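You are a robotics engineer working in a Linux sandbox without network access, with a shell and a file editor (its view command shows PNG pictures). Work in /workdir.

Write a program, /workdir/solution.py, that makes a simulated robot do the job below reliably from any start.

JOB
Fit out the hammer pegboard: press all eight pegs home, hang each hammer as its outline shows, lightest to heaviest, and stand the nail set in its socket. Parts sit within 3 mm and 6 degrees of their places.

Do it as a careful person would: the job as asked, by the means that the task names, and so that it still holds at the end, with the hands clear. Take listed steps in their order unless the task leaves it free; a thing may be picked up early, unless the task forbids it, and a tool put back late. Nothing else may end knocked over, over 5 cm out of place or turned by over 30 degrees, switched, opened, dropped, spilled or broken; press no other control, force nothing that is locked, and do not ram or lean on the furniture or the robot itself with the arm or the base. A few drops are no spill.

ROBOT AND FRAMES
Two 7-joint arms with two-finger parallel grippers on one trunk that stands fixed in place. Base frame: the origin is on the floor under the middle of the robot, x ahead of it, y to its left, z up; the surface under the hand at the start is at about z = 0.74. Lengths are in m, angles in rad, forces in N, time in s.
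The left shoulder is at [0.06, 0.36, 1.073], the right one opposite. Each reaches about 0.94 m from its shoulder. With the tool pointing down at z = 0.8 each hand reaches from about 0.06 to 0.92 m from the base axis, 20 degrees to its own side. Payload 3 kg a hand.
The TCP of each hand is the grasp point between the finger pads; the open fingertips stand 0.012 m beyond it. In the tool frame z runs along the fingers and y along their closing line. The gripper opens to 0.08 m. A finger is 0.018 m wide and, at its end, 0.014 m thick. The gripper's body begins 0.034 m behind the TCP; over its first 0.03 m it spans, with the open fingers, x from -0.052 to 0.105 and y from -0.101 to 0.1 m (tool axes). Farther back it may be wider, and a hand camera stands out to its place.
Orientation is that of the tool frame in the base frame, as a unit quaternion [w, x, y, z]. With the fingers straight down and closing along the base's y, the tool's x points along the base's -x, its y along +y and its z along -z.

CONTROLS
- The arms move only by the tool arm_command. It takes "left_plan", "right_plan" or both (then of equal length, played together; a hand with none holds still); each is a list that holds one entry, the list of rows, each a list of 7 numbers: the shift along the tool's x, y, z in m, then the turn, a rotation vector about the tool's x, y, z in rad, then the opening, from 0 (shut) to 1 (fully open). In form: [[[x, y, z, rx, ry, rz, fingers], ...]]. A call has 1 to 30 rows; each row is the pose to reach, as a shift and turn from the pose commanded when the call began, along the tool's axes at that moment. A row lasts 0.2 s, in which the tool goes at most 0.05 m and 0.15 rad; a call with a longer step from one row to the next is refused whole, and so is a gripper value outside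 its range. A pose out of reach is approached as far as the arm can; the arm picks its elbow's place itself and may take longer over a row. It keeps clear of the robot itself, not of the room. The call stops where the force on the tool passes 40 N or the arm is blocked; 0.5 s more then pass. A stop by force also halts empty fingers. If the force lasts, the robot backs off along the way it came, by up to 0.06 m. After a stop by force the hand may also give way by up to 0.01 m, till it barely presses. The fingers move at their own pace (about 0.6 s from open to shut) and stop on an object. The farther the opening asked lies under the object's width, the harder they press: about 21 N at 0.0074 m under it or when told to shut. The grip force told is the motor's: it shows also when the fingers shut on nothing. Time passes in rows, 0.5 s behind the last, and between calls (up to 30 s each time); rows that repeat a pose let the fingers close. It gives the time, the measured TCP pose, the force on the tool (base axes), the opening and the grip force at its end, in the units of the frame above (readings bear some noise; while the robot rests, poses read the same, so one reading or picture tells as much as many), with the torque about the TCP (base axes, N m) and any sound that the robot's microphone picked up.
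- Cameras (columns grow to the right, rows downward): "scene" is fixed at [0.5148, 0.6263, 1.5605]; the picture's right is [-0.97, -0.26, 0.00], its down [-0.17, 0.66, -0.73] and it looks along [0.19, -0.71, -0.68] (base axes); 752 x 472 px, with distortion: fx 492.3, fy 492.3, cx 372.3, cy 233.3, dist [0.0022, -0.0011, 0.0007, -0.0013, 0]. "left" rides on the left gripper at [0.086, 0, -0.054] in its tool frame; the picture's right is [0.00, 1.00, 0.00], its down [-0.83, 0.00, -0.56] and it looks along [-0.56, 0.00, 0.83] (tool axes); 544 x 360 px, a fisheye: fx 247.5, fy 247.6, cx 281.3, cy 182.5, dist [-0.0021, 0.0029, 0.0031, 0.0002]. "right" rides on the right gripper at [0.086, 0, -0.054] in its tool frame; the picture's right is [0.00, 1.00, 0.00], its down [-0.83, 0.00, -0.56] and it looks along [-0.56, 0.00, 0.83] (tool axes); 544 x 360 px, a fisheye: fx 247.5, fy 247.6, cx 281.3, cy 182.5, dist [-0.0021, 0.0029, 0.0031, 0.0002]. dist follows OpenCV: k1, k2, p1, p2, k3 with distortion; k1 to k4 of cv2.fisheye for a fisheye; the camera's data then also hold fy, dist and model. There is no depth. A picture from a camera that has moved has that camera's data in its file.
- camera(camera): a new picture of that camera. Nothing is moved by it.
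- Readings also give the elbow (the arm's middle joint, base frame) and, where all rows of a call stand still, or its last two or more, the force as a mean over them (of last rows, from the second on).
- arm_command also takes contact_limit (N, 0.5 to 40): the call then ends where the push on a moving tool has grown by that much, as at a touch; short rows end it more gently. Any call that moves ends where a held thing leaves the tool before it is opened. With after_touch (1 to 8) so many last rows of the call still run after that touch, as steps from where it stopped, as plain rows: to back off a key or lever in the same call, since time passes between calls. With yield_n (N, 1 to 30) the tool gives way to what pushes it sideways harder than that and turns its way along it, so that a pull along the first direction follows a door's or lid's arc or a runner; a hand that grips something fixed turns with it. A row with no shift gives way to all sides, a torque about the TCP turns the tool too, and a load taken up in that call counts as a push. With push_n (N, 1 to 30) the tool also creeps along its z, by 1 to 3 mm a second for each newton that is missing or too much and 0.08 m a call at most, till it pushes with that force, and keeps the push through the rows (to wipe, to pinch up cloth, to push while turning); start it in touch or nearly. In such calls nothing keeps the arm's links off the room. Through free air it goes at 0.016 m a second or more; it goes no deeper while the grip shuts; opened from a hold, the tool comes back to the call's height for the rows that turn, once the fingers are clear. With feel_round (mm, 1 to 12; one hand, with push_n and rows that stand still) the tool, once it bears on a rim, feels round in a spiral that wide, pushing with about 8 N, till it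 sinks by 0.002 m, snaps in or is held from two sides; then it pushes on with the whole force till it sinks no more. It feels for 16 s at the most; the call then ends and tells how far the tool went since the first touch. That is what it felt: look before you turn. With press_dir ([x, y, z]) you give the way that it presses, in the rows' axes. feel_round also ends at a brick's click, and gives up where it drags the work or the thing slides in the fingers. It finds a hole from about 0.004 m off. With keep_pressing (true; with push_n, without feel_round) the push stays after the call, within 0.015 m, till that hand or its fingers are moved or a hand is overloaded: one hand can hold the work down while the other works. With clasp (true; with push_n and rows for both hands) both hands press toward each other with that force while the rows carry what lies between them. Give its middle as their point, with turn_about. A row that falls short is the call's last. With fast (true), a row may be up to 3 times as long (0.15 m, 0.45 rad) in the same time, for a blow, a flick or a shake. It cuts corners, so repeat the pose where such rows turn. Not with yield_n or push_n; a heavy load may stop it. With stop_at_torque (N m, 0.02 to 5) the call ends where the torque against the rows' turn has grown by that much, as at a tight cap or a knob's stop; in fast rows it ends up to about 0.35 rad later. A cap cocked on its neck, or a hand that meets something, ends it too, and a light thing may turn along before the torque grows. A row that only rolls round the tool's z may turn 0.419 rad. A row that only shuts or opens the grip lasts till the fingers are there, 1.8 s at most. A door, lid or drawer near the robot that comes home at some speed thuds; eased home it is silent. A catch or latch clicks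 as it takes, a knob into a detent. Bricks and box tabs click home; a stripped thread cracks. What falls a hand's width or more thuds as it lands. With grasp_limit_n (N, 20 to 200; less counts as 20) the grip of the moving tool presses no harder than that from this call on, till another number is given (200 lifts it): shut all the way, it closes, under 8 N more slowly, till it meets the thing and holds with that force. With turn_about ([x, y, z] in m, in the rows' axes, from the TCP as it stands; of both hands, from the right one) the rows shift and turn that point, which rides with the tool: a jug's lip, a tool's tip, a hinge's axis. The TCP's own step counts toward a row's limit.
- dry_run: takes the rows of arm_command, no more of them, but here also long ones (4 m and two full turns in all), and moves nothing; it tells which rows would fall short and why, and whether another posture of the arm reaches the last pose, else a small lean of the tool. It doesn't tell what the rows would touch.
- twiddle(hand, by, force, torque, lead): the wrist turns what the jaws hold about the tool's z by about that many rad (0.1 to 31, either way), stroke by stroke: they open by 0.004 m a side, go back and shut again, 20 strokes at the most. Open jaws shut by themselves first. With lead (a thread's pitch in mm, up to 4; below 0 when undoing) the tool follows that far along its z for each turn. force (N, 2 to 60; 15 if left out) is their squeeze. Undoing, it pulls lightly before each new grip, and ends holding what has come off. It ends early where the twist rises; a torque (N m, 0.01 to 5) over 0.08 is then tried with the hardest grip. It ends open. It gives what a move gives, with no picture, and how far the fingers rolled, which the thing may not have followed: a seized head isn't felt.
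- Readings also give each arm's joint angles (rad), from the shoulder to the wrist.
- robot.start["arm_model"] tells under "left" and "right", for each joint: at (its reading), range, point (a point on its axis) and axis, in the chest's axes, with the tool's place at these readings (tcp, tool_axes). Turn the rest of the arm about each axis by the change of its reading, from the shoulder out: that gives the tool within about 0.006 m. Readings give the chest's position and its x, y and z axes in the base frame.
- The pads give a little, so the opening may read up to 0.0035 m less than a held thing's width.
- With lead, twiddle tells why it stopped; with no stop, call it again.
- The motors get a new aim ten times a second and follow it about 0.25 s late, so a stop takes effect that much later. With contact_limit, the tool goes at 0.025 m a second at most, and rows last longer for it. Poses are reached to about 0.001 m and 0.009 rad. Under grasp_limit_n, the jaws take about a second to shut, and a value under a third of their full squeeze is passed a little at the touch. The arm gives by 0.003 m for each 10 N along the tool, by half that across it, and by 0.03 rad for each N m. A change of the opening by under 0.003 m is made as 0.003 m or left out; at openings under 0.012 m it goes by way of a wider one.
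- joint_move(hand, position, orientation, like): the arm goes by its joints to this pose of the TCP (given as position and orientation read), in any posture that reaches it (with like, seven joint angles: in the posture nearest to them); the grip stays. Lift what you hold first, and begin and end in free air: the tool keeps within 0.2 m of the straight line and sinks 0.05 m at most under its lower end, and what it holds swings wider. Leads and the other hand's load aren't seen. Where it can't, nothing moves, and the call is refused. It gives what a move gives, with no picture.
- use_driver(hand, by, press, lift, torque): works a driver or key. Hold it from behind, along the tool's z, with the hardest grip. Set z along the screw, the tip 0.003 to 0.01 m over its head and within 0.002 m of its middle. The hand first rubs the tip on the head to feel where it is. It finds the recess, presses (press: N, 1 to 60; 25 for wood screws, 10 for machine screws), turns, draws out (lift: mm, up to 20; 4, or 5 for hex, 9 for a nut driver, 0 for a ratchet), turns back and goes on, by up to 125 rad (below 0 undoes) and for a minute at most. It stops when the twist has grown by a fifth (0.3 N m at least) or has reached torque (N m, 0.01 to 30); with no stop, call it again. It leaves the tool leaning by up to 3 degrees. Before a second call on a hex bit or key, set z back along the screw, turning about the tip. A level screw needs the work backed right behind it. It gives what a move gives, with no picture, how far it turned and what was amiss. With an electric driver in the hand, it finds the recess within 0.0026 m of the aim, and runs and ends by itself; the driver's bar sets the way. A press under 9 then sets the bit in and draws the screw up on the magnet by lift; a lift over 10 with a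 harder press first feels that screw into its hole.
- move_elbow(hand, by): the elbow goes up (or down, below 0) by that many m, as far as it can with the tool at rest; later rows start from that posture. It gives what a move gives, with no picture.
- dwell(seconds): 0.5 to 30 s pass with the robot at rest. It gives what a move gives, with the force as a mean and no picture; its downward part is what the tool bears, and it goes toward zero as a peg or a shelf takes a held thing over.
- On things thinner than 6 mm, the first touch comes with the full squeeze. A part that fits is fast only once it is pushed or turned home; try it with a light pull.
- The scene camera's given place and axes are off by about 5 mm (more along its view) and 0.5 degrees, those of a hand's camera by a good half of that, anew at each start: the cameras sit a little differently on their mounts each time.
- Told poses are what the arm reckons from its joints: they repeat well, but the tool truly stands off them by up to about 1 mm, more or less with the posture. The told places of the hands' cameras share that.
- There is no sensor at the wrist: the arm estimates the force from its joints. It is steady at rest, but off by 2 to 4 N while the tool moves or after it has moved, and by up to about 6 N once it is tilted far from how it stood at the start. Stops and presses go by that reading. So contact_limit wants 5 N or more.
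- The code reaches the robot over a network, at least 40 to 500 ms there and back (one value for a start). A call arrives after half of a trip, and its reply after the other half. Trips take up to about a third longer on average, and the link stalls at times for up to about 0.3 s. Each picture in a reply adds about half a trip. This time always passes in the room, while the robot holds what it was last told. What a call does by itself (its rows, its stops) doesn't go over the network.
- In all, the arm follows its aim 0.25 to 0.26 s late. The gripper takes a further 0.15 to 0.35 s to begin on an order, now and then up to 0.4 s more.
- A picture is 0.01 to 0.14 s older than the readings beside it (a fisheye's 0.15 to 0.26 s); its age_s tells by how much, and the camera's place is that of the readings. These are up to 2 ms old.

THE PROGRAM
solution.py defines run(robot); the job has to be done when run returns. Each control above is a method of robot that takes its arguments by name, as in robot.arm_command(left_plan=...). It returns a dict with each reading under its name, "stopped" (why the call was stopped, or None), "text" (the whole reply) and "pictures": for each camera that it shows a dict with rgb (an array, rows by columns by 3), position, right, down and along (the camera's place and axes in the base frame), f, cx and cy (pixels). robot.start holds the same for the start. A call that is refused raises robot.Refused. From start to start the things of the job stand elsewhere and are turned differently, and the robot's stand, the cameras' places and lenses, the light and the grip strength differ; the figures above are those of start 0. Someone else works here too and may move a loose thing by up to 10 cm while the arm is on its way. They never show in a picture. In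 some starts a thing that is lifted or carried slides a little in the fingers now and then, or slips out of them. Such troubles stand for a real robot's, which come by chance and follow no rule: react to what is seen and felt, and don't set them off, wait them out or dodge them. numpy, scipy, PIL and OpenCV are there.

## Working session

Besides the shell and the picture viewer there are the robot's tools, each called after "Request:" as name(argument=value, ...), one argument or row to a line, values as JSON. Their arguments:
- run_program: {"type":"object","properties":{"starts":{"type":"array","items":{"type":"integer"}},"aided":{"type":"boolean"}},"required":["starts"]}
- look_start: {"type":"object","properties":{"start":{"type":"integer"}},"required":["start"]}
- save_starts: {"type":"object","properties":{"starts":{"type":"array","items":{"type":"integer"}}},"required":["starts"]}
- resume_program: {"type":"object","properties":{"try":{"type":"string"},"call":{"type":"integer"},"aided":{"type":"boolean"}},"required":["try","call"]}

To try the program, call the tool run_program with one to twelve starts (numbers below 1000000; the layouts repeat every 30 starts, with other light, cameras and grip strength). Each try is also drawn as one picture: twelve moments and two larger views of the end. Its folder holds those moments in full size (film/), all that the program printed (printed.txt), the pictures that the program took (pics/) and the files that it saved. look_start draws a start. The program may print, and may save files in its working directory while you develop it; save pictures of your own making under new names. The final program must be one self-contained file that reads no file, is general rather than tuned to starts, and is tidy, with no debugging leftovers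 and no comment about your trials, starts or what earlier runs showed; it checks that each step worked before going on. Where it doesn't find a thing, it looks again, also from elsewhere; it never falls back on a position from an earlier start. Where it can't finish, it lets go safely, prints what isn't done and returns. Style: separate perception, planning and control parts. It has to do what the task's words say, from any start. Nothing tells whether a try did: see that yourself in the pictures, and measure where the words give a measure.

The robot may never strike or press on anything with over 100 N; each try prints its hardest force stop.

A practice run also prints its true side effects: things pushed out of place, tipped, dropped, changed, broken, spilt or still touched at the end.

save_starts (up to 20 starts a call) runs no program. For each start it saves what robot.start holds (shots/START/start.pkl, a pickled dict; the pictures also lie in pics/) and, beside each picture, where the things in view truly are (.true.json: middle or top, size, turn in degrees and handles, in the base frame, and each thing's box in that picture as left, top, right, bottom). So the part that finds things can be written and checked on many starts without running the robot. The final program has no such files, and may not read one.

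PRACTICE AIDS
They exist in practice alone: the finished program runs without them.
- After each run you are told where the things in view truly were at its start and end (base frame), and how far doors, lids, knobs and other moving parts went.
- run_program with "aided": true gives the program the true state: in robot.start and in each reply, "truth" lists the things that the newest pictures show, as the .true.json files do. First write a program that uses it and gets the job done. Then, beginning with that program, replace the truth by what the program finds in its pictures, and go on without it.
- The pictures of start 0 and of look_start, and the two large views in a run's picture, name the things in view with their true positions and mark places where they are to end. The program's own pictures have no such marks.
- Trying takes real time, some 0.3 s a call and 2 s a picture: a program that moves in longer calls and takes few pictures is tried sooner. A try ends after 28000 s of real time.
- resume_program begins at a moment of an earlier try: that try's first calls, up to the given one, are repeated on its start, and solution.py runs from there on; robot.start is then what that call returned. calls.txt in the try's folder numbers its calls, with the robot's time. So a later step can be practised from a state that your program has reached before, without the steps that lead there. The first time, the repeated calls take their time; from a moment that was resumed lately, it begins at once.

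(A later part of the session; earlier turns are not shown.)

```bash
cd /workdir && cat src/d_planning.py src/e_passages.py
```

```text
# ======================================================================================
# Planning
# ======================================================================================

class Kinematics:
    """An arm's geometry. Its methods work on many postures at once."""

    NEARLY_STRAIGHT = 0.55
    BALL_RADII = np.array([75, 75, 80, 80, 80, 75, 60, 55, 55, 60, 58, 52, 52, 52, 52]) * MM

    def __init__(self, model, chest):
        self.zero = np.array(model["at"])
        self.low, self.high = np.array(model["range"]).T
        self.low[3] = self.NEARLY_STRAIGHT
        self.points = np.add(model["point"], chest)
        self.axes = model["axis"] / norm(model["axis"])[:, None]
        self.tool = shift(*np.add(model["tcp"], chest))
        self.tool[:3, :3] = Rotation.from_matrix(np.transpose(model["tool_axes"])).as_matrix()
        self.seeds = np.random.default_rng(0).uniform([-0.6, -0.3, -1, 1, -2.6, 0, -3.3],
                                                      [1.4, 1.2, 1, 2.4, 2.6, 1.4, 1.8], (36, 7))

    def forward(self, postures):
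        """The tool's poses, and a point and the direction of each joint's axis."""
        link = np.tile(np.eye(4), (len(postures), 1, 1))
        points, axes = [], []
        for point, axis, angles in zip(self.points, self.axes, (postures - self.zero).T[..., None, None]):
            points.append(link[:, :3] @ np.r_[point, 1])
            axes.append(link[:, :3, :3] @ axis)
            twist = np.zeros((4, 4))
            twist[:3, :3] = np.cross(np.eye(3), axis)
            twist[:3, 3] = np.cross(point, axis)
            link = link @ (np.eye(4) + np.sin(angles) * twist + (1 - np.cos(angles)) * (twist @ twist))
        return link @ self.tool, np.stack(points, 1), np.stack(axes, 1)

    def pose(self, posture):
        return self.forward(posture[None])[0][0]

    def balls(self, postures):
        """The middles of the balls that enclose the arm's links."""
        tools, points, axes = self.forward(postures)
        shoulder, elbow, wrist = points[:, 1], points[:, 3], points[:, 4]
        forearm, across = wrist - elbow, axes[:, 5]
        middles = [shoulder + share * (points[:, 2] - shoulder) for share in (0.4, 0.8)]
        middles += [elbow + side * axes[:, 3] for side in (-0.045, 0.045)]
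        middles += [elbow + share * forearm + aside * across
                    for share, aside in ((0.25, 0), (0.45, 0.01), (0.62, 0.045), (0.8, 0.07), (1, 0.075), (1, 0))]
        middles += [(wrist + placed(tools, [(0, 0, -0.207)])[:, 0]) / 2]
        return np.concatenate([np.stack(middles, 1), placed(tools, np.outer([-0.12, -0.16, -0.2, -0.245], [0, 0, 1]))], 1)

    def margin(self, postures):
        return np.minimum(postures - self.low, self.high - postures)

    def solve(self, goals, postures, steps, ease=0.0, turn_weight=0.3):
        """Postures near the given ones that put the tool at the goals, and which of them do.

        ease draws the joints away from their limits on the way.
        """
        for count in range(steps, -1, -1):
            tools, points, axes = self.forward(postures)
            spin = np.cross(tools[:, :3, :3], goals[:, :3, :3], axis=1).sum(2) / 2
            angle = np.arctan2(norm(spin), ((tools[:, :3, :3] * goals[:, :3, :3]).sum((1, 2)) - 1) / 2)
            error = np.c_[(goals - tools)[:, :3, 3], spin * (turn_weight * angle / (norm(spin) + 1e-12))[:, None]]
            if count == 0:
                return postures, norm(error) < MM
            effect = np.concatenate([np.cross(axes, tools[:, None, :3, 3] - points), turn_weight * axes], 2)
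            jacobian = effect.transpose(0, 2, 1)
            drift = ease * (count > 5) * (np.exp(4 * (self.low - postures)) - np.exp(4 * (postures - self.high)))
            missing = error[..., None] - jacobian @ drift[..., None]
            change = drift + (effect @ np.linalg.solve(jacobian @ effect + 1e-5 * np.eye(6), missing))[..., 0]
            change *= np.minimum(1, 0.4 / (np.abs(change).max(1, keepdims=True) + 1e-9))
            postures = np.clip(postures + change, self.low, self.high)


class Room:
    """What a moving arm has to keep clear of, as blocks whose edges along z may be rounded."""

    HORIZON = 0.04
    GIVE_OF_TOPS = 3 * MM    # fingertips and parts come close to the table and the rack on purpose

    def __init__(self, scene):
        self.blocks = []
        for name, rings in FURNITURE.items():
            self.add(scene.board @ shift(z=-self.GIVE_OF_TOPS * (name in TOPS)), rings)
        self.add(np.eye(4), ROBOT_STAND)
        for part in scene.standing():
            for paint, rings in part.shape.sections:
                self.add(part.pose, rings, paint != "steel", part)

    def add(self, pose, rings, rounded=False, owner=None):
        low, high = rings.min((0, 1)), rings.max((0, 1))
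        half, frame = (high - low) / 2, pose @ shift(*(low + high) / 2)
        extent = np.abs(frame[:3, :3]) @ half
        corner = rounded * half[:2].min()
        self.blocks.append((inv(frame), half, corner, frame[:3, 3] - extent, frame[:3, 3] + extent, owner))

    def add_arm(self, kinematics, posture):
        for middle, radius in zip(kinematics.balls(posture[None])[0], kinematics.BALL_RADII):
            self.add(shift(*middle), np.array([[[-radius] * 3, [radius] * 3]]), rounded=True)
        self.add(kinematics.pose(posture), hand_points(FULL_OPENING)[None])
        self.add(shift(*kinematics.points[0]), ARM_BASE, rounded=True)

    def gaps(self, points, radii=0.0, without=None):
        """The least gap of each row of points or balls, up to the horizon."""
        def outside(excess):
            return norm(np.maximum(excess, 0)) + np.minimum(excess.max(1), 0)

        flat = points.reshape(-1, 3)
        columns, reach = flat.T.copy(), self.HORIZON + np.max(radii)
        least, most = columns.min(1) - reach, columns.max(1) + reach
        gaps = np.full(len(flat), reach)
        for to_block, half, corner, low, high, owner in self.blocks:
            if (low < most).all() and (high > least).all() and not (owner and owner is without):
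                near = np.flatnonzero(((columns > low[:, None] - reach) & (columns < high[:, None] + reach)).all(0))
                excess = np.abs(placed(to_block, flat[near])) - half
                sideways = outside(excess[:, :2] + corner) - corner
                gaps[near] = np.minimum(gaps[near], outside(np.c_[sideways, excess[:, 2]]))
        return np.minimum((gaps.reshape(points.shape[:-1]) - radii).min(-1), self.HORIZON)

    def gap_along(self, poses, points, without=None):
        dense = poses[:1] + [pose for start, end in zip(poses, poses[1:])
                             for pose in line(start, end, 1 + int(distance(start, end) / 0.007))]
        return self.gaps(placed(np.array(dense), points), without=without).min()


@dataclass
class Passage:
    """Poses that the tool goes through in straight lines."""
    poses: list
    opening: float
    part: Part = None
    grasp: np.ndarray = None    # the tool in the part's frame
    carried: slice = None       # the poses between which the part has to stay clear as well
    cost: float = 0.0
    goal: np.ndarray = None     # where it leaves the part, in the board's frame
    posture: np.ndarray = None  # to begin in


class Planner:
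    """Chooses passages and routes for one arm in the room as it stands."""

    LEAST_MARGIN = 0.06
    LEAST_GAP = 1.5 * MM
    TRAVEL_GAP = 0.025
    STRIDE = 0.7
    DETOURS = [(0, 0, 0), (-0.04, 0, 0.04), (-0.1, 0, 0.06), (0, 0, 0.15), (-0.15, 0, 0.15), (-0.2, 0, 0.03),
               (-0.15, 0, 0.3), (-0.28, 0, 0.2)]

    def __init__(self, kinematics, posture, room):
        self.kinematics, self.posture, self.room = kinematics, posture, room

    def ranked(self, passages, onward=None):
        """Yields the passages that the arm can take, the best first; onward is the posture that it needs next."""
        waiting = sorted(self._with_postures(passages, onward), key=lambda passage: passage.cost)
        checked = []
        while waiting or checked:
            if checked and (not waiting or checked[0].cost <= waiting[0].cost):
                yield checked.pop(0)
                continue
            passage = waiting.pop(0)
            gap = self.room.gap_along(passage.poses, hand_points(passage.opening), passage.part)
            if passage.carried and gap > self.LEAST_GAP:
                load = placed(inv(passage.grasp), passage.part.kind.skin)
                gap = min(gap, self.room.gap_along(passage.poses[passage.carried], load, passage.part))
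            if gap > self.LEAST_GAP:
                passage.cost += 3 * np.exp(-gap / (2 * MM))
                checked = sorted(checked + [passage], key=lambda passage: passage.cost)

    def best(self, passages, onward=None):
        return next(self.ranked(passages, onward), None)

    def _with_postures(self, passages, onward):
        """Copies of the passages that are in reach, each with its best posture and the cost of that."""
        if not passages:
            return []
        arm = self.kinematics
        seeds = np.vstack([self.posture, self.posture if onward is None else onward, arm.seeds])
        goals = np.array([passage.poses for passage in passages])
        owner = np.arange(len(passages)).repeat(len(seeds))
        first, reached = arm.solve(goals[owner, 0], np.tile(seeds, (len(passages), 1)), 24, ease=0.6)
        last, cost = first, np.zeros(len(first))
        for index in range(goals.shape[1]):
            owner, first, last, cost = owner[reached], first[reached], last[reached], cost[reached]
            if not len(owner):
                return []
            before, (last, reached) = last, arm.solve(goals[owner, index], last, 5)
            margin, gap = arm.margin(last).min(1), self.room.gaps(arm.balls(last), arm.BALL_RADII)
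            reached &= (margin > self.LEAST_MARGIN) & (gap > 0.01) & (np.abs(last - before).max(1) < 0.7)
            cost = np.maximum(cost, 2 * np.exp(-margin / 0.15) + 2 * np.exp(-gap / 0.012))
        cost += 0.08 * norm(first - self.posture) + (0 if onward is None else 0.08 * norm(last - onward))
        cost += 2 * np.maximum(0, arm.points[1, 2] + 0.1 - arm.forward(first)[1][:, 3, 2])
        best = {owner[k]: k for k in np.argsort(-cost) if reached[k]}
        return [replace(passages[index], posture=first[k], cost=passages[index].cost + cost[k])
                for index, k in best.items()]

    def route(self, goal, points):
        """Postures that lead to a goal posture with these points of the tool's frame kept clear, or None.

        The first of them is reached by a straight line, and so is the goal from the last.
        """
        start, end = self.roomy(self.posture, points), self.roomy(goal, points)
        stops = self._between(start, end, points)
        if stops is None:
            halves = self._between(start, self.kinematics.zero, points), self._between(self.kinematics.zero, end, points)
            if halves[0] is not None and halves[1] is not None:
                stops = np.vstack([halves[0], halves[1][1:]])
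        return stops

    def roomy(self, posture, points):
        """A posture at the end of a short straight way that leaves the travel gap, or as much of it as can be had."""
        arm = self.kinematics
        tool = arm.pose(posture)
        ways = [(0, 0, 0)] + [length * np.array(way) for length in (0.025, 0.05, 0.08)
                              for way in ((-1, 0, 0), (0, 0, 1), (-0.7, 0, 0.7), -tool[:3, 2])]
        goals = np.array([shift(*way) @ tool for way in ways])
        postures, reached = arm.solve(goals, np.tile(posture, (len(ways), 1)), 6)
        reached &= self.room.gaps(arm.balls(postures), arm.BALL_RADII) > 0.01
        gaps = self.room.gaps(placed(goals, points))
        for index in np.argsort(0.03 * norm(ways) - np.minimum(gaps, self.TRAVEL_GAP)):
            if index == 0:
                return posture
            if reached[index] and self.room.gap_along([tool, goals[index]], points) > min(gaps[0], 0.005) - MM:
                return postures[index]

    def _between(self, start, end, points):
        """Stops on a blend of two postures that is bent to take the tool along a line or an arc."""
        arm = self.kinematics
        shares = np.linspace(0, 1, 25)[:, None]
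        blend = start + shares * (end - start)
        ends = arm.forward(blend[[0, -1]])[0][:, :3, 3]
        best, best_slack = None, -0.4 * self.TRAVEL_GAP
        for detour in self.DETOURS:
            aims = np.tile(np.eye(4), (len(shares), 1, 1))
            aims[:, :3, 3] = ends[0] + shares * (ends[1] - ends[0]) + np.sin(np.pi * shares) * detour
            curve = np.clip(arm.solve(aims, blend, 10, turn_weight=0)[0], arm.low + 0.05, arm.high - 0.05)
            gone = np.r_[0, np.cumsum(np.abs(np.diff(curve, axis=0)).max(1))]
            legs = max(int(gone[-1] / self.STRIDE) + 1, 3 if any(detour) else 1)
            stops = np.vstack([start, curve[np.searchsorted(gone, np.linspace(0, gone[-1], legs + 1)[1:-1])], end])
            slack = self._slack(stops, points)
            if slack > best_slack:
                best, best_slack = stops, slack
            if slack > -MM:
                break
        return best

    def _slack(self, stops, points):
        """By how much the way through these postures keeps the travel gap, which narrows toward tight ends."""
        arm = self.kinematics
        dense = np.vstack([np.linspace(a, b, 3 + int(np.abs(b - a).max() / 0.04)) for a, b in zip(stops, stops[1:])])
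        spots = placed(arm.forward(dense)[0], points)
        gaps = np.minimum(self.room.gaps(spots), self.room.gaps(arm.balls(dense), arm.BALL_RADII))
        wanted = [gaps[end] + 0.15 * norm(spots - spots[end]).max(1) for end in (0, -1)]
        wanted = np.minimum(np.minimum(*wanted), self.TRAVEL_GAP)
        return (gaps - wanted).min() if gaps.min() > min(gaps[0], gaps[-1], 0.01) - 2 * MM else -np.inf


END_ON = -np.pi / 2
HOVER = 0.07
FINGER_PLAY = 16 * MM
PEG_GRIP_DEPTH = 28 * MM
LOOK_GAP = 0.012    # between a peg's tip and the board for the last look
HANGING_DEPTHS = {"yellow": 60 * MM, "green": 72 * MM, "black": 74 * MM, "white": 72 * MM}


def grasp_at(depth, lean, offset=0.0, camera_over_top=False):
    """The tool in a part's frame: so far from the top, its fingers leaning from square-on toward the top."""
    return shift(-offset, 0, -depth) @ turn(y=np.pi / 2 - lean) @ turn(z=np.pi * camera_over_top)


def low_grasp(kind, depth, lean, camera_over_top=False):
    """A grasp of a lying part with the fingertips just over the top that it lies on."""
    height = (12 * np.cos(lean) + 9 * abs(np.sin(lean)) + 1.7) * MM
    return grasp_at(depth, lean, max(height - kind.rest_height, 0), camera_over_top)


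def hanging_grasps(kind):
    """Grasps under the pegs, with the palm tipped away from them and the camera over the head."""
    return [(low_grasp(kind, HANGING_DEPTHS[kind.badge], lean, True), cost) for lean, cost in ((0.47, 0), (0.36, 0))]


def carrying_grasps(kind):
    return [(low_grasp(kind, kind.balance + extra, lean, over), 40 * extra) for extra in (0, 0.01, 0.02)
            for lean, over in ((0, False), (0.27, False), (0.15, True), (0.5, True))]


def peg_grasps():
    return [(grasp_at(PEG_GRIP_DEPTH, END_ON + tilt), 2 * abs(tilt)) for tilt in (0, 0.12, -0.12, 0.24, -0.24)]


def nail_set_grasps():
    return [(grasp_at(11 * MM, lean), 0.5 * abs(lean)) for lean in (0.2, 0, -0.2, -0.4, -0.6)]


def opening_for(kind):
    return kind.width + FINGER_PLAY * (1 if kind is PEG else 1.5)


def moved(pose, board, x=0.0, y=0.0, z=0.0):
    """A pose shifted along the board's axes."""
    return shift(*board[:3, :3] @ [x, y, z]) @ pose


def backed(tool, by=HOVER):
    return tool @ shift(z=-by)


def picking_passages(part, pose, grasp, board, cost=0.0):
    """Down on a part that has this pose, and away with it: straight up, or out from under what hangs over it."""
    tool, opening = pose @ grasp, opening_for(part.kind)
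    if pose[2, 2] > 0.9:
        spun = [pose @ turn(z=angle) @ grasp for angle in np.radians(np.arange(0, 360, 45))]
        return [Passage([backed(tool, 0.08), tool, moved(tool, board, z=0.085)], opening, part, grasp, None, cost)
                for tool in spun]
    lifts = (((0, 10), (0, 20), (0, 80)), ((-8, 6), (-10, 20), (-10, 80)), ((-8, 6), (-50, 15), (-50, 80)))
    return [Passage([backed(tool), tool] + [moved(tool, board, x * MM, 0, z * MM) for x, z in lift],
                    opening, part, grasp, slice(2, None), cost + 0.1 * index) for index, lift in enumerate(lifts)]


def laying_passage(part, pose, grasp, board, cost=0.0):
    """Down with a part to this pose, and away without it."""
    tool = pose @ grasp
    return Passage([moved(tool, board, z=0.06), moved(tool, board, z=0.005), tool, backed(tool)],
                   opening_for(part.kind), part, grasp, slice(2), cost)


def pressing_passage(part, home, grasp, board, cost=0.0):
    """Straight into a hole, on till the palm bears on the knob, and straight back."""
    tenon, palm_gap = PEG.length - PEG_STANDS_OUT, PALM_DEPTH + grasp[2, 3]
    outs = (tenon + 0.07, tenon + LOOK_GAP, -max(palm_gap, 0), 0.07)
    return Passage([board @ home @ shift(z=out) @ grasp for out in outs],
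                   opening_for(PEG), part, grasp, slice(2), cost, home)


def hanging_passage(part, home, grasp, board, cost=0.0):
    """In over the knobs of the pegs, down onto their shanks, and away."""
    rise, aside = way_over_knobs(part, grasp)
    offsets = ((-0.11, aside, rise), (-0.08, aside, rise), (0, aside, rise), (0, 0, 3 * MM), (0, 0, 0), (-0.085, 0, 0))
    return Passage([board @ shift(*offset) @ home @ grasp for offset in offsets],
                   opening_for(part.kind), part, grasp, slice(3), cost, home)


def standing_passage(part, home, grasp, board, cost=0.0):
    """Over the socket, down into it, and away."""
    tool = board @ home @ grasp
    over = moved(tool, board, z=SOCKET_TOP + 6 * MM + NAIL_SET.length - home[2, 3])
    return Passage([moved(over, board, x=-0.07, z=0.005), over, tool, moved(tool, board, x=-0.07)],
                   opening_for(NAIL_SET), part, grasp, slice(2), cost, home)


def way_over_knobs(part, grasp):
    """The rise and sideways shift with which a held hammer and its hand pass the pegs with the widest gap."""
    points = placed(part.kind.home, np.vstack([part.kind.skin, placed(grasp, hand_points(part.kind.width))]))
    points = points[points[:, 0] > -PEG_STANDS_OUT - 0.01]
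    knobs = HOLES[np.argsort(abs(HOLES[:, 1] - part.kind.home[1, 3]))[:2], 1:]
    ways = np.mgrid[-3:3.1:0.5, 5:25].reshape(2, -1).T * MM
    gaps = norm(points[:, None, None, 1:] + ways[:, None] - knobs).min((0, 2))
    aside, rise = ways[np.argmax(gaps - 0.03 * np.abs(ways).sum(1))]
    return rise, aside


def homing_passages(part, home, grasp, board, cost=0.0):
    """The passages that take a part, held in this grasp, to its home."""
    if part.kind is PEG:
        return [pressing_passage(part, home @ turn(z=roll), grasp, board, cost)
                for roll in np.radians([90, -90, 60, -60, 120, -120, 0])]
    if part.kind is NAIL_SET:
        return [standing_passage(part, home @ turn(z=spin), grasp, board, cost + abs(spin))
                for spin in (0, 0.4, 0.8, -0.4)]
    return [hanging_passage(part, home, grasp, board, cost)]


def resting_poses(kind, board):
    """Places where a part can be laid down, head toward the board, each with a cost: the rack first."""
    on_rack = [(shift(x, 0, RACK_TOP + kind.rest_height), 0) for x in (-0.11, -0.08, -0.14)]
    on_table = [(shift(x, y, kind.rest_height), 0.3 + abs(y))
                for x in (-0.08, -0.11) for y in (-0.115, 0.115, -0.15, 0.15, -0.2, 0.2, -0.26, 0.26)]
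    return [(board @ place @ LYING, cost) for place, cost in on_rack + on_table]


def looking_passages(target, board, span):
    """Single poses from which a hand's camera looks at a point from so far."""
    passages = []
    for pitch in (-0.3, 0, 0.3):
        for yaw in (0, 0.5, -0.5):
            tool = moved(shift(*target), board) @ turn(z=yaw) @ turn(y=np.pi - pitch)
            along = tool[:3, :3] @ CAMERA_ALONG
            tool[:3, 3] -= span * along + tool[:3, :3] @ CAMERA_PLACE
            passages.append(Passage([tool], FULL_OPENING, cost=0.5 * (abs(pitch) + abs(yaw))))
    return passages


def grasps_for(part):
    """The grasps in which a part can go home, each with a cost."""
    if part.kind is PEG:
        return peg_grasps()
    return nail_set_grasps() if part.kind is NAIL_SET else hanging_grasps(part.kind)


def best_homings(planners, part, home, board):
    """Yields arms with the best passage home for each grasp, the best first."""
    passages = [passage for grasp, cost in grasps_for(part) for passage in homing_passages(part, home, grasp, board, cost)]
    seen = set()
    for arm, passage in merge(*[zip(repeat(arm), planner.ranked(passages)) for arm, planner in planners.items()],
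                              key=lambda choice: choice[1].cost):
        if (arm, id(passage.grasp)) not in seen:
            seen.add((arm, id(passage.grasp)))
            yield arm, passage


def plan_fetch(planners, parts, home, board):
    """An arm and its passage to pick one of these parts in a grasp that takes it home, or None."""
    for arm, homing in best_homings(planners, parts[0], home, board):
        picks = [pick for part in parts for pick in picking_passages(part, part.pose, homing.grasp, board)]
        pick = planners[arm].best(picks, homing.posture)
        if pick:
            return arm, pick


def plan_relay(planners, part, home, board):
    """An arm, its passage to pick a part, and a pose to lay it in from where it can be fetched; or None."""
    for taker, homing in best_homings(planners, part, home, board):
        retakes = [picking_passages(part, pose, homing.grasp, board, cost)[0]
                   for pose, cost in resting_poses(part.kind, board)]
        for retake in planners[taker].ranked(retakes, homing.posture):
            rest = retake.poses[1] @ inv(homing.grasp)
            layings = [laying_passage(part, rest, grasp, board, cost) for grasp, cost in carrying_grasps(part.kind)]
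            choices = []
            for arm, planner in planners.items():
                picks = [pick for laying in planner.ranked(layings)
                         for pick in picking_passages(part, part.pose, laying.grasp, board, laying.cost)]
                choices += [(arm, pick, rest) for pick in islice(planner.ranked(picks), 1)]
            if choices:
                return min(choices, key=lambda choice: choice[1].cost)
```

```bash
cd /workdir && cat src/f_control.py src/g_job.py; cat dev/hook.py dev/mk.sh dev/T.py
```

```text
# ======================================================================================
# Control
# ======================================================================================

class Arm:
    """One arm with its hand and its camera."""

    TOUCH = 9.0
    MOST_ROWS = 30

    def __init__(self, robot, side):
        self.robot, self.side = robot, side
        self.kinematics = Kinematics(robot.start["arm_model"][side], robot.start["chest position"])
        self._note(robot.start)
        self.fingers = min(self.opening / FULL_OPENING, 1.0)
        self.aim = self.pose
        self.part = self.grasp = None
        picture = robot.start["pictures"][side]
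        self.mount = calibrate_mount(picture, inv(self.pose) @ told_camera_pose(picture))
        self.first_view = hand_view(picture, self.pose, self.mount, self.opening)

    def _note(self, reply):
        """Keeps this arm's readings; tells why the call was stopped, if it was."""
        self.pose = shift(*reply[f"{self.side}_position"])
        self.pose[:3, :3] = Rotation.from_quat(np.roll(reply[f"{self.side}_orientation"], -1)).as_matrix()
        self.posture = np.array(reply[f"{self.side}_joint angles"])
        self.opening = reply[f"{self.side}_opening"]
        self.force = np.array(reply[f"{self.side}_wrist_force"])
        return reply.get("stopped")

    def _play(self, steps, **options):
        rows = [[float(value) for value in (*six, self.fingers)] for six in steps]
        try:
            return self._note(self.robot.arm_command(**{f"{self.side}_plan": [rows]}, **options))
        except self.robot.Refused as refusal:
            raise Setback(f"the {self.side} arm refused a move: {refusal}")

    def _steps(self, whole, pace):
        count = min(int(max(norm(whole[:3]) / pace, norm(whole[3:]) / 0.07)) + 1, self.MOST_ROWS)
        return np.linspace(0, 1, count + 1)[1:, None] * whole

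    def glide(self, goal, pace=0.02):
        """Goes straight to a pose through free air."""
        for _ in range(3):
            stopped = self._play(self._steps(step_between(self.aim, goal), pace))
            arrived = not stopped and distance(self.pose, goal) < 2.5 * MM
            self.aim = goal if arrived else self.pose
            if arrived:
                return
            if stopped:
                break
        raise Setback(f"the {self.side} hand fell short of its aim ({stopped or 'out of reach'})")

    def feel(self, goal, pace=0.003):
        """Goes straight toward a pose till it touches something; tells how far it stayed short."""
        whole = step_between(self.aim, goal)
        if self._play(self._steps(whole, pace), contact_limit=self.TOUCH):
            whole *= step_between(self.aim, self.pose)[:3] @ whole[:3] / (whole[:3] @ whole[:3])
        self.aim = self.aim @ step(whole)
        return distance(self.pose, goal)

    def press(self, direction, force, **options):
        """Bears on something along a direction of the base frame."""
        way = [float(value) for value in direction @ self.pose[:3, :3]]
        self._play(np.zeros((5, 6)), push_n=force, press_dir=way, **options)
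        self.aim = self.pose

    def swing(self, posture):
        """Goes by the joints to a posture."""
        goal = self.kinematics.pose(posture)
        orientation = np.roll(Rotation.from_matrix(goal[:3, :3]).as_quat(), 1)
        try:
            stopped = self._note(self.robot.joint_move(hand=self.side, position=goal[:3, 3].tolist(),
                                                       orientation=orientation.tolist(), like=posture.tolist()))
        except self.robot.Refused as refusal:
            raise Setback(f"the {self.side} arm refused a move: {refusal}")
        self.aim = self.pose if stopped else goal
        if stopped:
            raise Setback(f"the {self.side} arm was stopped on its way ({stopped})")

    def open(self, opening):
        self.part = self.grasp = None
        if abs(opening / FULL_OPENING - self.fingers) > 0.01:
            self.fingers = opening / FULL_OPENING
            self._play(np.zeros((3, 6)))

    def shut(self):
        self.fingers = 0.0
        self._play(np.zeros((5, 6)))

    def holds(self, kind):
        return self.fingers == 0 and abs(self.opening - kind.width) < 0.3 * kind.width + MM

    def look(self):
        self._note(self.robot.dwell(seconds=0.5))
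        picture = self.robot.camera(camera=self.side)["pictures"][self.side]
        return hand_view(picture, self.pose, self.mount, self.opening)

    def points(self):
        """The hand and its load, in the tool's frame."""
        load = [placed(inv(self.grasp), self.part.kind.skin)] if self.part else []
        return np.vstack([hand_points(self.opening)] + load)


# ======================================================================================
# The job
# ======================================================================================

class Job:
    TRIES = 6
    SEEN = 0.5            # least support of a fit that is believed
    PRESS_FORCE = 27

    def __init__(self, robot):
        self.robot = robot
        self.arms = [Arm(robot, side) for side in ("left", "right")]
        self.rests = {arm: self.rest_posture(arm) for arm in self.arms}
        self.pegs = [Part(PEG) for _ in PEG_HOMES]
        self.tools = [Part(kind) for kind in HAMMERS + [NAIL_SET]]
        self.scene = Scene(None, self.pegs + self.tools)

    @staticmethod
    def rest_posture(arm):
        rest = shift(0.35, 0.5 * np.sign(arm.kinematics.points[0, 1]), 1.2) @ turn(y=np.pi)
        return arm.kinematics.solve(rest[None], arm.posture[None], 30, ease=0.6)[0][0]

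    def run(self):
        self.survey()
        homes = PEG_HOMES[::-1] if self.scene.board[1, 3] > 0 else PEG_HOMES
        for home in homes:
            self.attempt("peg", self.press_peg, home)
        for part in self.tools[:-1]:
            self.attempt(part.kind.name, self.hang, part)
        self.attempt("nail set", self.stand, self.tools[-1])
        for arm in self.arms:
            self.park(arm)

    def attempt(self, title, action, *arguments):
        for _ in range(self.TRIES):
            try:
                action(*arguments)
                return True
            except Setback as setback:
                print(f"{title}: {setback}")
                raise
        return False

    # ---- Looking

    def survey(self):
        """Finds the board and the parts, first from where the hands start and then from nearer."""
        views = [arm.first_view for arm in self.arms]
        self.scene.board = search_board(views)
        self.scene.board = fit_board(views, self.scene, 0.012, 10).pose
        for peg, place in zip(self.pegs, RACK_PLACES):
            peg.pose = self.scene.board @ place
        for part in self.tools:
            fit = search_resting(views, self.scene, part)
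            part.pose = fit.pose if fit.support > self.SEEN else None
        views = [self.look_at(arm, (-0.1, side * 0.14, 0.07), 0.3) for arm, side in zip(self.arms, (1, -1))]
        self.scene.board = fit_board(views, self.scene, 0.005, 8).pose
        for peg, place in zip(self.pegs, RACK_PLACES):
            peg.pose = self.scene.board @ place
        for part in self.tools:
            self.locate(views, part)

    def look_at(self, arm, target, span):
        passage = self.planner(arm).best(looking_passages(placed(self.scene.board, target), self.scene.board, span))
        if passage is None:
            raise Setback("no pose to look from")
        self.travel(arm, passage)
        return arm.look()

    def locate(self, views, part):
        """Renews the pose of a loose part: near where it was, else anywhere. Tells whether it was seen."""
        fit = Fit(None, 0.0, 0.0) if part.pose is None else fit_resting(views, self.scene, part, [part.pose], 12)
        if fit.support < self.SEEN:
            fit = search_resting(views, self.scene, part)
        if fit.support >= self.SEEN:
            part.pose = fit.pose
        return fit.support >= self.SEEN

    def check_grasp(self, arm):
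        """Looks at the held part and renews its place in the hand; returns the view with that part masked."""
        view, part = arm.look(), arm.part
        if not arm.holds(part.kind):
            raise Setback("it is not in the hand")
        fit = fit_held(view, arm.pose, part.kind, arm.grasp)
        if fit.support < self.SEEN:
            raise Setback("it doesn't show in the hand as it should")
        arm.grasp = inv(fit.pose) @ arm.pose
        view.fingers |= view.cover(part.shape, fit.pose, 4)
        return view

    def board_in(self, view):
        """The board as a hand's camera has it, which cancels what that camera is off by."""
        fit = fit_board([view], self.scene, 0.003, 8)
        if fit.support < self.SEEN:
            raise Setback("the board doesn't show as it should")
        return fit.pose

    def placed_in(self, view, part):
        """Where a part that should be at home is, in the board's frame."""
        board = self.board_in(view)
        fit = fit_placed(view, self.scene, part, board @ part.home)
        if fit.support < self.SEEN:
            raise Setback("it doesn't show at its place")
        return inv(board) @ fit.pose

    # ---- Getting about

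    def other(self, arm):
        return self.arms[arm is self.arms[0]]

    def planner(self, arm, other_parked=True):
        room, other = Room(self.scene), self.other(arm)
        room.add_arm(other.kinematics, self.rests[other] if other_parked else other.posture)
        return Planner(arm.kinematics, arm.posture, room)

    def planners(self):
        return {arm: self.planner(arm) for arm in self.arms}

    def go(self, arm, posture):
        stops = self.planner(arm, other_parked=False).route(posture, arm.points())
        if stops is None:
            raise Setback(f"no clear way for the {arm.side} arm")
        if distance(arm.pose, arm.kinematics.pose(stops[0])) > 0.01:
            arm.glide(arm.kinematics.pose(stops[0]))
        for stop in stops[1:]:
            arm.swing(stop)

    def park(self, arm):
        if norm(arm.posture - self.rests[arm]) > 0.3:
            self.go(arm, self.rests[arm])

    def travel(self, arm, passage):
        """Takes an arm to the start of a passage, with the other one out of its way."""
        self.park(self.other(arm))
        self.go(arm, passage.posture)
        if distance(arm.pose, passage.poses[0]) > 0.005:
            arm.glide(passage.poses[0])

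    # ---- Handling

    def pick(self, arm, passage):
        part, expected = passage.part, passage.part.pose
        arm.open(passage.opening)
        self.travel(arm, passage)
        if not self.locate([arm.look()], part):
            raise Setback("it is not where it was")
        change = step_between(expected, part.pose)
        if norm(change[:3]) > 0.012 or norm(change[3:]) > 0.1:
            raise Setback("it has been moved")
        _, grip, *lifts = [part.pose @ inv(expected) @ pose for pose in passage.poses]
        arm.glide(backed(grip, 0.035))
        if arm.feel(grip, 0.005) > 3 * MM:
            arm.glide(backed(grip))
            raise Setback("the fingers met something on their way down")
        arm.shut()
        if not arm.holds(part.kind):
            arm.open(passage.opening)
            arm.glide(backed(grip))
            raise Setback("the fingers didn't close on it")
        arm.part, arm.grasp, part.pose = part, passage.grasp, None
        for lift in lifts:
            arm.glide(lift, 0.008)

    def lay(self, arm, pose):
        part = arm.part
        passage = self.planner(arm).best([laying_passage(part, pose, arm.grasp, self.scene.board)])
        if passage is None:
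            raise Setback("no way to lay it down")
        self.travel(arm, passage)
        self.check_grasp(arm)
        _, near, down, away = laying_passage(part, pose, arm.grasp, self.scene.board).poses
        arm.glide(near, 0.01)
        arm.feel(down, 0.001)
        part.pose = arm.pose @ inv(arm.grasp)
        arm.open(passage.opening)
        arm.glide(away)

    def fetch(self, parts, home):
        """Gets one of these parts into a hand that can take it home, and that hand to the start of the way there."""
        plan = plan_fetch(self.planners(), parts, home, self.scene.board)
        if plan is None and parts[0].kind in HAMMERS:
            relay = plan_relay(self.planners(), parts[0], home, self.scene.board)
            if relay:
                self.pick(*relay[:2])
                self.lay(relay[0], relay[2])
                plan = plan_fetch(self.planners(), parts, home, self.scene.board)
        if plan is None:
            raise Setback("no grasp takes it home")
        arm = plan[0]
        self.pick(*plan)
        passage = self.planner(arm).best(homing_passages(arm.part, home, arm.grasp, self.scene.board))
        if passage is None:
            raise Setback("no way home in this grasp")
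        self.travel(arm, passage)
        return arm, passage

    def release(self, arm, passage):
        """Lets go of a part at its home, draws back and tells where it then is, in the board's frame."""
        part = arm.part
        arm.open(passage.opening)
        part.home, part.pose, part.seated = passage.goal, self.scene.board @ passage.goal, part.kind is PEG
        arm.glide(shift(*(passage.poses[-1] - passage.poses[-2])[:3, 3]) @ arm.aim, 0.01)
        return self.placed_in(arm.look(), part)

    def press_peg(self, home):
        arm, passage = self.fetch([peg for peg in self.pegs if peg.home is None], home)
        arm.glide(passage.poses[1])
        board = self.board_in(self.check_grasp(arm))
        passage = pressing_passage(arm.part, passage.goal, arm.grasp, board)
        arm.glide(moved(passage.poses[1], board, x=LOOK_GAP - 4 * MM))
        arm.feel(passage.poses[2], 0.002)
        if placed(inv(board) @ arm.pose @ inv(arm.grasp), (0, 0, -PEG.length))[0] < 4 * MM:
            arm.press(board[:3, 0], 12, feel_round=4)
        arm.press(board[:3, 0], self.PRESS_FORCE)
        self.release(arm, passage)

    def hang(self, part):
        arm, passage = self.fetch([part], part.kind.home)
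        arm.glide(passage.poses[1])
        board = self.board_in(self.check_grasp(arm))
        passage = hanging_passage(part, passage.goal, arm.grasp, board)
        _, before, inside, over, home, _ = passage.poses
        arm.glide(before)
        if arm.feel(inside, 0.005) > 4 * MM:
            arm.glide(before)
            raise Setback("it met a peg on its way in")
        arm.glide(over)
        arm.feel(home, 0.001)
        self.release(arm, passage)

    def stand(self, part):
        arm, passage = self.fetch([part], part.kind.home)
        arm.glide(passage.poses[1])
        board = self.board_in(self.check_grasp(arm))
        passage = standing_passage(part, passage.goal, arm.grasp, board)
        arm.glide(passage.poses[1])
        arm.feel(moved(passage.poses[2], board, z=-0.02), 0.002)
        self.release(arm, passage)


def run(robot):
    Job(robot).run()


# ---------------- dev hook ----------------
import pickle, time, traceback
np.set_printoptions(precision=1, suppress=True, linewidth=200)
LOG = []; STATE = {'truth': None, 't': 0, 'job': None, 'n': 0}
class Spy:
    def __init__(s, r): s.r = r; s.start = r.start; s.Refused = r.Refused
    def __getattr__(s, name):
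        def call(**kw):
            rep = getattr(s.r, name)(**kw); STATE['n'] += 1
            if rep.get('truth') and name == 'camera': STATE['truth'] = rep['truth']
            STATE['t'] = rep.get('t', STATE['t'])
            LOG.append((name, kw, {k: v for k, v in rep.items() if k != 'arm_model'}))
            h = kw.get('hand') or ('left' if 'left_plan' in kw else 'right' if 'right_plan' in kw else None)
            snd = [l for l in rep.get('text', '').split('\n') if 'sound' in l or 'microph' in l or 'heard' in l]
            if h:
                x = {k: v for k, v in kw.items() if k in ('contact_limit', 'push_n', 'feel_round')}
                e = '' if name != 'joint_move' else ' dq %.2f' % np.abs(np.array(kw['like']) - rep[h + '_joint angles']).max()
                print(f"  #{STATE['n']} t={STATE['t']:.0f} {name[:5]} {h[0]} {np.array(rep[h+'_position'])*1000} F{rep[h+'_wrist_force']} o{rep[h+'_opening']*1000:.1f} {x or ''}{e} {(rep['stopped'] or '').split(';')[0].split('hand): ')[-1][:150]} {snd or ''}")
            elif snd: print('  sound', snd)
            return rep
        return call
def truth_pose(kind, near):
    key = {'walnut': 'peg', 'red': 'nail set'}.get(kind.badge, kind.badge)
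    P = kind.shape.points; c = (P.min(0) + P.max(0)) / 2; mine = placed(near, c)
    T = [t for t in STATE['truth'] or [] if key in t['name'] and 'board' not in t['name']]
    if not T: return ''
    t = min(T, key=lambda t: norm(np.array(t['centre']) - mine))
    return f"err {(mine - t['centre'])*1000} truth {np.array(t['centre'])*1000} yaw {t['yaw']} tilt {t['tilt']}"
def wrap(name, show):
    f = globals()[name]
    def g(*a, **k):
        t = time.process_time(); r = f(*a, **k); print(f'{name} {show(r, *a)} ({time.process_time()-t:.1f}s)'); return r
    globals()[name] = g
fs = lambda f: f's={f.support:.2f} v={f.visible:.2f}'
wrap('fit_board', lambda f, *a: f'{fs(f)} {f.pose[:3,3]*1000} yaw {np.degrees(f.pose[1,0]):.2f}')
wrap('search_resting', lambda f, v, sc, p: f'{p.kind.badge} {fs(f)} ' + (truth_pose(p.kind, f.pose) if f.pose is not None else ''))
wrap('fit_held', lambda f, v, tool, k, g: f'{k.badge} {fs(f)} moved {step_between(tool@inv(g)@shift(*g[:3,3]), f.pose@shift(*g[:3,3]))*[1e3,1e3,1e3,57.3,57.3,57.3]} {truth_pose(k, f.pose)}')
wrap('fit_placed', lambda f, v, sc, p, pose: f'{p.kind.badge} {fs(f)} off {step_between(pose, f.pose)*[1e3,1e3,1e3,57.3,57.3,57.3]} {truth_pose(p.kind, f.pose)}')
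wrap('plan_fetch', lambda r, *a: r and f'{r[0].side} {r[1].part.kind.badge} cost {r[1].cost:.2f}')
wrap('plan_relay', lambda r, *a: r and f'{r[0].side} cost {r[1].cost:.2f}')
_locate = Job.locate
def locate(self, views, part):
    old = part.pose; r = _locate(self, views, part)
    print('locate', part.kind.badge, r, '' if old is None or part.pose is None else step_between(old, part.pose)*[1e3,1e3,1e3,57.3,57.3,57.3], '' if part.pose is None else truth_pose(part.kind, part.pose)); return r
Job.locate = locate
_run = run
def run(robot):
    STATE['truth'] = robot.start.get('truth')
    try: _run(Spy(robot))
    except Exception: traceback.print_exc(file=__import__('sys').stdout)
    pickle.dump((robot.start, LOG), open('log.pkl', 'wb'))
    print('calls', STATE['n'], 't', STATE['t'], 'cpu', time.process_time())
#!/bin/sh
cd /workdir; cat src/[a-z]_*.py > solution.py
[ "$1" = final ] || cat dev/hook.py >> solution.py
python3 -m py_compile solution.py && wc -l solution.py
import sys,pickle,json,glob,time
for f in sorted(glob.glob('/workdir/src/[a-z]_*.py')): exec(compile(open(f).read(),f,'exec'))
np.set_printoptions(precision=4,suppress=True,linewidth=200)
def start(s): return pickle.load(open(f'/workdir/shots/{s}/start.pkl','rb'))
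def save(n,im): cv2.imwrite(f'/workdir/view/{n}.png',np.clip(im,0,255).astype(np.uint8)[:,:,::-1])
def toolpose(S,h):
    q=S[h+'_orientation']; T=shift(*S[h+'_position']); T[:3,:3]=Rotation.from_quat([q[1],q[2],q[3],q[0]]).as_matrix(); return T
MOUNT0=shift(0.0861,0,-0.0542); MOUNT0[:3,:3]=Rotation.from_matrix(np.array([[0,1,0],[-0.8268,0,-0.5625],[-0.5625,0,0.8268]]).T).as_matrix()
def truth(s):
    T={}
    for f in glob.glob(f'/workdir/shots/{s}/pics/*.true.json'):
        d=json.load(open(f)); d=d if isinstance(d,list) else d.get('things',d)
        for t in d: T.setdefault(t['name'],[]).append(t)
    pegs=np.array([t['centre'] for t in T['hammer peg']]); T['board']=shift(pegs[:,0].min()+0.248,(pegs[:,1].min()+pegs[:,1].max())/2,0.74); return T
LYING=turn(y=np.pi/2)
def true_pose(kind,t):
    P=kind.shape.points; c=(P.min(0)+P.max(0))/2
    return shift(*t['centre'])@turn(z=np.radians(t['yaw']+90))@LYING@turn(y=np.radians(t['tilt']-90))@shift(*-c)
def overlay(view,items,box=None,k=3,gamma=0.8):
    if box is None:
        uv=np.vstack([view.pixels(placed(p,s.points)) for s,p in items]); box=np.r_[np.maximum(uv.min(0)-12,0),np.minimum(uv.max(0)+12,view.rgb.shape[1::-1])].astype(int)
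    im=cv2.resize(view.rgb[box[1]:box[3],box[0]:box[2]],None,fx=k,fy=k,interpolation=cv2.INTER_CUBIC); im=np.ascontiguousarray(255*(np.clip(im,0,255)/255)**gamma).astype(np.uint8)
    for s,p in items:
        _,uv,n,_=silhouette(view,s,p)
        for u in (uv-box[:2]+0.5)*k-0.5: cv2.circle(im,tuple(np.int32(u*8)),6,(0,255,255),-1,cv2.LINE_AA,3)
    return im
def tile(ims,n,w=None,h=None):
    w=w or max(i.shape[1] for i in ims); h=h or max(i.shape[0] for i in ims); out=np.zeros((h*((len(ims)+n-1)//n),w*n,3),np.uint8)
    for k,i in enumerate(ims):
        f=min(1,w/i.shape[1],h/i.shape[0]); i=cv2.resize(i,None,fx=f,fy=f,interpolation=cv2.INTER_AREA)[:h,:w]; out[k//n*h:k//n*h+i.shape[0],k%n*w:k%n*w+i.shape[1]]=i
    return out
def logviews(run,s):
    S=start(s); M={h:calibrate_mount(S['pictures'][h],MOUNT0) for h in('left','right')}
    out=[]
    for tag,h,p,R,tr in pickle.load(open(f'/workdir/runs/{run}/log.pkl','rb')):
        v=View(p,told_camera_pose(p)) if h=='scene' else hand_view(p,toolpose(R,h),M[h],R[h+'_opening'])
        v.tag,v.hand,v.read,v.truth=tag,h,R,tr; v.tool=None if h=='scene' else toolpose(R,h); out.append(v)
    return out
KINDS=dict(zip(['yellow','green','black','white','nail'],HAMMERS+[NAIL_SET]))
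def ortho(v,frame,xr,yr,res,grid=0.01,gamma=0.8):
    # picture: columns along -y, rows along -x of the frame
    xs=np.arange(xr[1],xr[0],-res); ys=np.arange(yr[1],yr[0],-res); X,Y=np.meshgrid(xs,ys,indexing='ij'); P=placed(frame,np.stack([X,Y,0*X],-1))
    vs=v if isinstance(v,list) else [v]
    im=np.mean([cv2.remap(w.rgb,np.float32(w.pixels(P)),None,cv2.INTER_CUBIC) for w in vs],0); im=np.ascontiguousarray(255*(np.clip(im,0,255)/255)**gamma).astype(np.uint8)
    for t in np.arange(np.ceil(yr[0]/grid)*grid,yr[1],grid):
        u=int((yr[1]-t)/res); cv2.line(im,(u,0),(u,6),(0,0,255)); cv2.putText(im,f'{t*1000:.0f}',(u-10,16),0,0.33,(0,0,255))
    for t in np.arange(np.ceil(xr[0]/grid)*grid,xr[1],grid):
        u=int((xr[1]-t)/res); cv2.line(im,(0,u),(6,u),(0,0,255)); cv2.putText(im,f'{t*1000:.0f}',(8,u+3),0,0.33,(0,0,255))
    return im
```

```bash
cd /workdir && ls runs && sed -n 1,60p runs/013_start3/printed.txt | cut -c1-220
```

```text
002_start1
004_start0
005_start0
006_start0
007_start3
008_start1
008_start10
008_start11
008_start12
008_start13
008_start2
008_start4
008_start5
008_start6
008_start7
008_start8
008_start9
009_start23
010_start13
011_start3
012_start3
013_start3
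fit_board s=0.98 v=0.78 [870.3 -14.7 738. ] yaw 0.09 (0.2s)
search_resting yellow s=0.93 v=0.99 err [-0.7  0.6 -1.7] truth [ 665. -128.  748.] yaw -97.0 tilt 90 (0.8s)
search_resting green s=0.87 v=1.00 err [ 0.4 -0.1 -3.4] truth [ 704. -270.  751.] yaw -94.0 tilt 90 (1.0s)
search_resting black s=0.84 v=1.00 err [-0.1  1.6 -3.2] truth [674. 234. 752.] yaw -94.0 tilt 90 (1.8s)
search_resting white s=0.73 v=0.97 err [-2.7  1.8  0.9] truth [655.  98. 753.] yaw -88.0 tilt 89 (1.4s)
search_resting red s=0.88 v=1.00 err [-1.6 -2.4 -2.4] truth [ 684. -384.  756.] yaw -90.0 tilt 90 (0.8s)
  #1 t=10 joint r [ 350.  -499.7 1200.7] F[0.8, -0.3, 0.2] o80.0  dq 0.01  
  #2 t=12 joint l [ 688.4  124.7 1003.1] F[-1.4, -1.7, 0.1] o80.0  dq 0.01  
  #5 t=15 joint l [ 504.7  327.7 1110. ] F[-0.9, -0.8, 0.2] o80.0  dq 0.04  
  #6 t=18 joint l [ 350.8  500.  1200.3] F[-2.1, -2.1, 2.0] o80.0  dq 0.00  
  #7 t=21 joint r [ 519.6 -327.6 1101.5] F[0.3, 0.7, 1.4] o80.0  dq 0.05  
  #8 t=22 joint r [ 688.  -154.6 1002.8] F[-0.6, -1.0, 0.8] o80.0  dq 0.00  
fit_board s=1.00 v=0.32 [869.7 -14.1 738.9] yaw 0.17 (0.2s)
locate yellow True [-0.4  0.2  0.7  0.2 -0.1 -0. ] err [ 0.1  1.  -1.5] truth [ 665. -128.  748.] yaw -97.0 tilt 90
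locate green True [-1.5  1.  -0.2 -0.5 -0.9 -0. ] err [ 0.2 -0.2 -3.9] truth [ 704. -270.  751.] yaw -94.0 tilt 90
locate black True [-0.1  1.2  0.6 -0.   0.  -0. ] err [ 0.6  2.8 -3. ] truth [674. 234. 752.] yaw -94.0 tilt 90
locate white True [-1.4 -0.4  0.8 -0.  -1.3  0. ] err [-1.9  1.4 -0.4] truth [655.  98. 753.] yaw -88.0 tilt 89
locate red True [ 0.6  0.3  1.3 -0.6  0.2 -0. ] err [-0.3 -2.6 -2.8] truth [ 684. -384.  756.] yaw -90.0 tilt 90
plan_fetch left walnut cost 0.60 (1.4s)
  #11 t=29 arm_c l [ 350.   500.5 1200.2] F[-2.6, -1.3, 0.7] o25.6   
  #12 t=31 joint r [ 505.1 -342.4 1110.1] F[2.2, -0.6, 1.5] o80.0  dq 0.00  
  #13 t=33 joint r [ 350.7 -499.1 1199.5] F[0.7, -1.1, 0.3] o80.0  dq 0.00  
  #14 t=35 joint l [ 449.5  295.  1075.4] F[-2.8, -0.6, 2.3] o25.6  dq 0.01  
  #15 t=37 joint l [537.6 113.3 964.8] F[-1.9, -0.5, 1.6] o25.6  dq 0.03  
  #16 t=39 joint l [615.2 -45.7 868. ] F[-1.7, 0.0, 1.1] o25.6  dq 0.01  
locate walnut True [ 0.6 -0.3  0.4  0.   0.  -0. ] err [ 0.4 -0.1 -0.8] truth [622. -39. 782.] yaw -90.0 tilt 0
  #19 t=42 arm_c l [619.4 -42.1 824.6] F[-0.1, -2.3, 2.9] o25.6   
  #20 t=44 arm_c l [622.2 -38.5 789.4] F[-1.2, -0.6, 1.2] o25.6 {'contact_limit': 9.0}  
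  #21 t=46 arm_c l [622.3 -38.6 789.5] F[-0.7, -1.2, 0.2] o9.2   
  #22 t=50 arm_c l [622.3 -39.3 874.3] F[-1.6, -0.9, 0.6] o9.2   
  #23 t=51 joint l [627.1  21.5 936.5] F[-1.5, -2.2, 1.2] o9.2  dq 0.02  
  #24 t=53 joint l [648.6  83.3 980.2] F[-2.8, -3.2, -0.6] o9.2  dq 0.03  
  #25 t=55 joint l [ 693.6  144.7 1000.9] F[-0.5, -1.5, 1.1] o9.2  dq 0.05  
  #26 t=57 joint l [ 755.6  206.3 1005.3] F[-1.6, 0.0, 0.7] o9.2  dq 0.05  
  #27 t=58 arm_c l [ 812.9  206.4 1004.9] F[-1.9, -2.2, 0.6] o9.2   
fit_held walnut s=0.91 v=0.84 moved [ 1.2  0.  -0.4  0.2  1.   0. ] err [ 1.2 -0.3  0.4] truth [ 820.  206. 1004.] yaw -89.0 tilt 90 (0.0s)
fit_board s=0.98 v=0.24 [870.9 -14.8 741. ] yaw -0.13 (0.1s)
  #30 t=60 arm_c l [ 822.9  207.8 1007.6] F[-2.0, -2.2, 0.9] o9.2   
  #31 t=62 arm_c l [ 828.1  207.5 1008.5] F[-1.3, -1.8, 1.0] o9.2 {'contact_limit': 9.0} the force on the tool changed by as much as was asked 
  #32 t=65 arm_c l [ 835.9  207.5 1008.6] F[-3.0, -1.9, 0.9] o9.2 {'push_n': 12, 'feel_round': 4} it sank and bears again, or is held from two sides 
  #33 t=66 arm_c l [ 840.8  207.3 1008.5] F[-24.3, -1.3, 3.4] o9.2 {'push_n': 27}  ['heard: snap']
  #34 t=69 arm_c l [ 840.7  207.3 1008.5] F[-3.1, -2.3, 0.6] o26.2   
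  #35 t=71 arm_c l [ 771.2  208.1 1008.6] F[-0.3, -0.8, 2.4] o26.2   
  #36 t=72 arm_c l [ 764.9  207.5 1008.4] F[-0.8, 0.1, 0.4] o26.2   
fit_board s=0.98 v=0.41 [871.8 -15.  741.5] yaw -0.00 (0.1s)
fit_placed walnut s=0.97 v=1.00 off [-0.   0.1  0.1  0.3 -0.   0. ] err [ 1.7 -0.2 -0.1] truth [ 848.  206. 1008.] yaw -90.0 tilt 90 (0.0s)
plan_fetch left walnut cost 0.59 (1.2s)
  #39 t=76 joint l [731.4 158.  973.7] F[0.0, -1.6, 0.5] o26.2  dq 0.03  
  #40 t=78 joint l [698.  108.2 937.8] F[-0.9, -4.2, -0.3] o26.2  dq 0.01  
  #41 t=80 joint l [664.9  58.4 903.5] F[-1.7, -2.2, 1.1] o26.2  dq 0.03  
  #42 t=81 joint l [631.7   9.3 868.9] F[-1.2, -0.4, 1.0] o26.2  dq 0.01  
locate walnut True [ 0.3 -0.1  0.3  0.   0.  -0. ] err [-0.   0.1 -0.8] truth [622.   9. 782.] yaw -90.0 tilt 0
  #45 t=84 arm_c l [626.4   8.6 823.8] F[-1.0, -0.3, 1.5] o26.2   
  #46 t=86 arm_c l [622.4   8.7 789. ] F[-0.8, -2.1, 1.5] o26.2 {'contact_limit': 9.0}  
  #47 t=88 arm_c l [622.5   8.9 789.1] F[-0.9, -1.6, 1.1] o9.2   
  #48 t=91 arm_c l [621.7   8.8 873.7] F[-2.0, -1.6, 0.8] o9.2   
  #49 t=93 joint l [660.2  53.7 912. ] F[-2.9, -2.6, -1.4] o9.2  dq 0.01  
  #50 t=95 joint l [693.3  92.9 945.3] F[-1.9, -2.7, 0.1] o9.2  dq 0.02  
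  #51 t=96 joint l [727.4 131.6 977.8] F[-1.1, -2.9, 1.7] o9.2  dq 0.02  
  #52 t=98 joint l [ 755.   164.  1005.4] F[-2.4, -1.0, 0.2] o9.2  dq 0.05  
```

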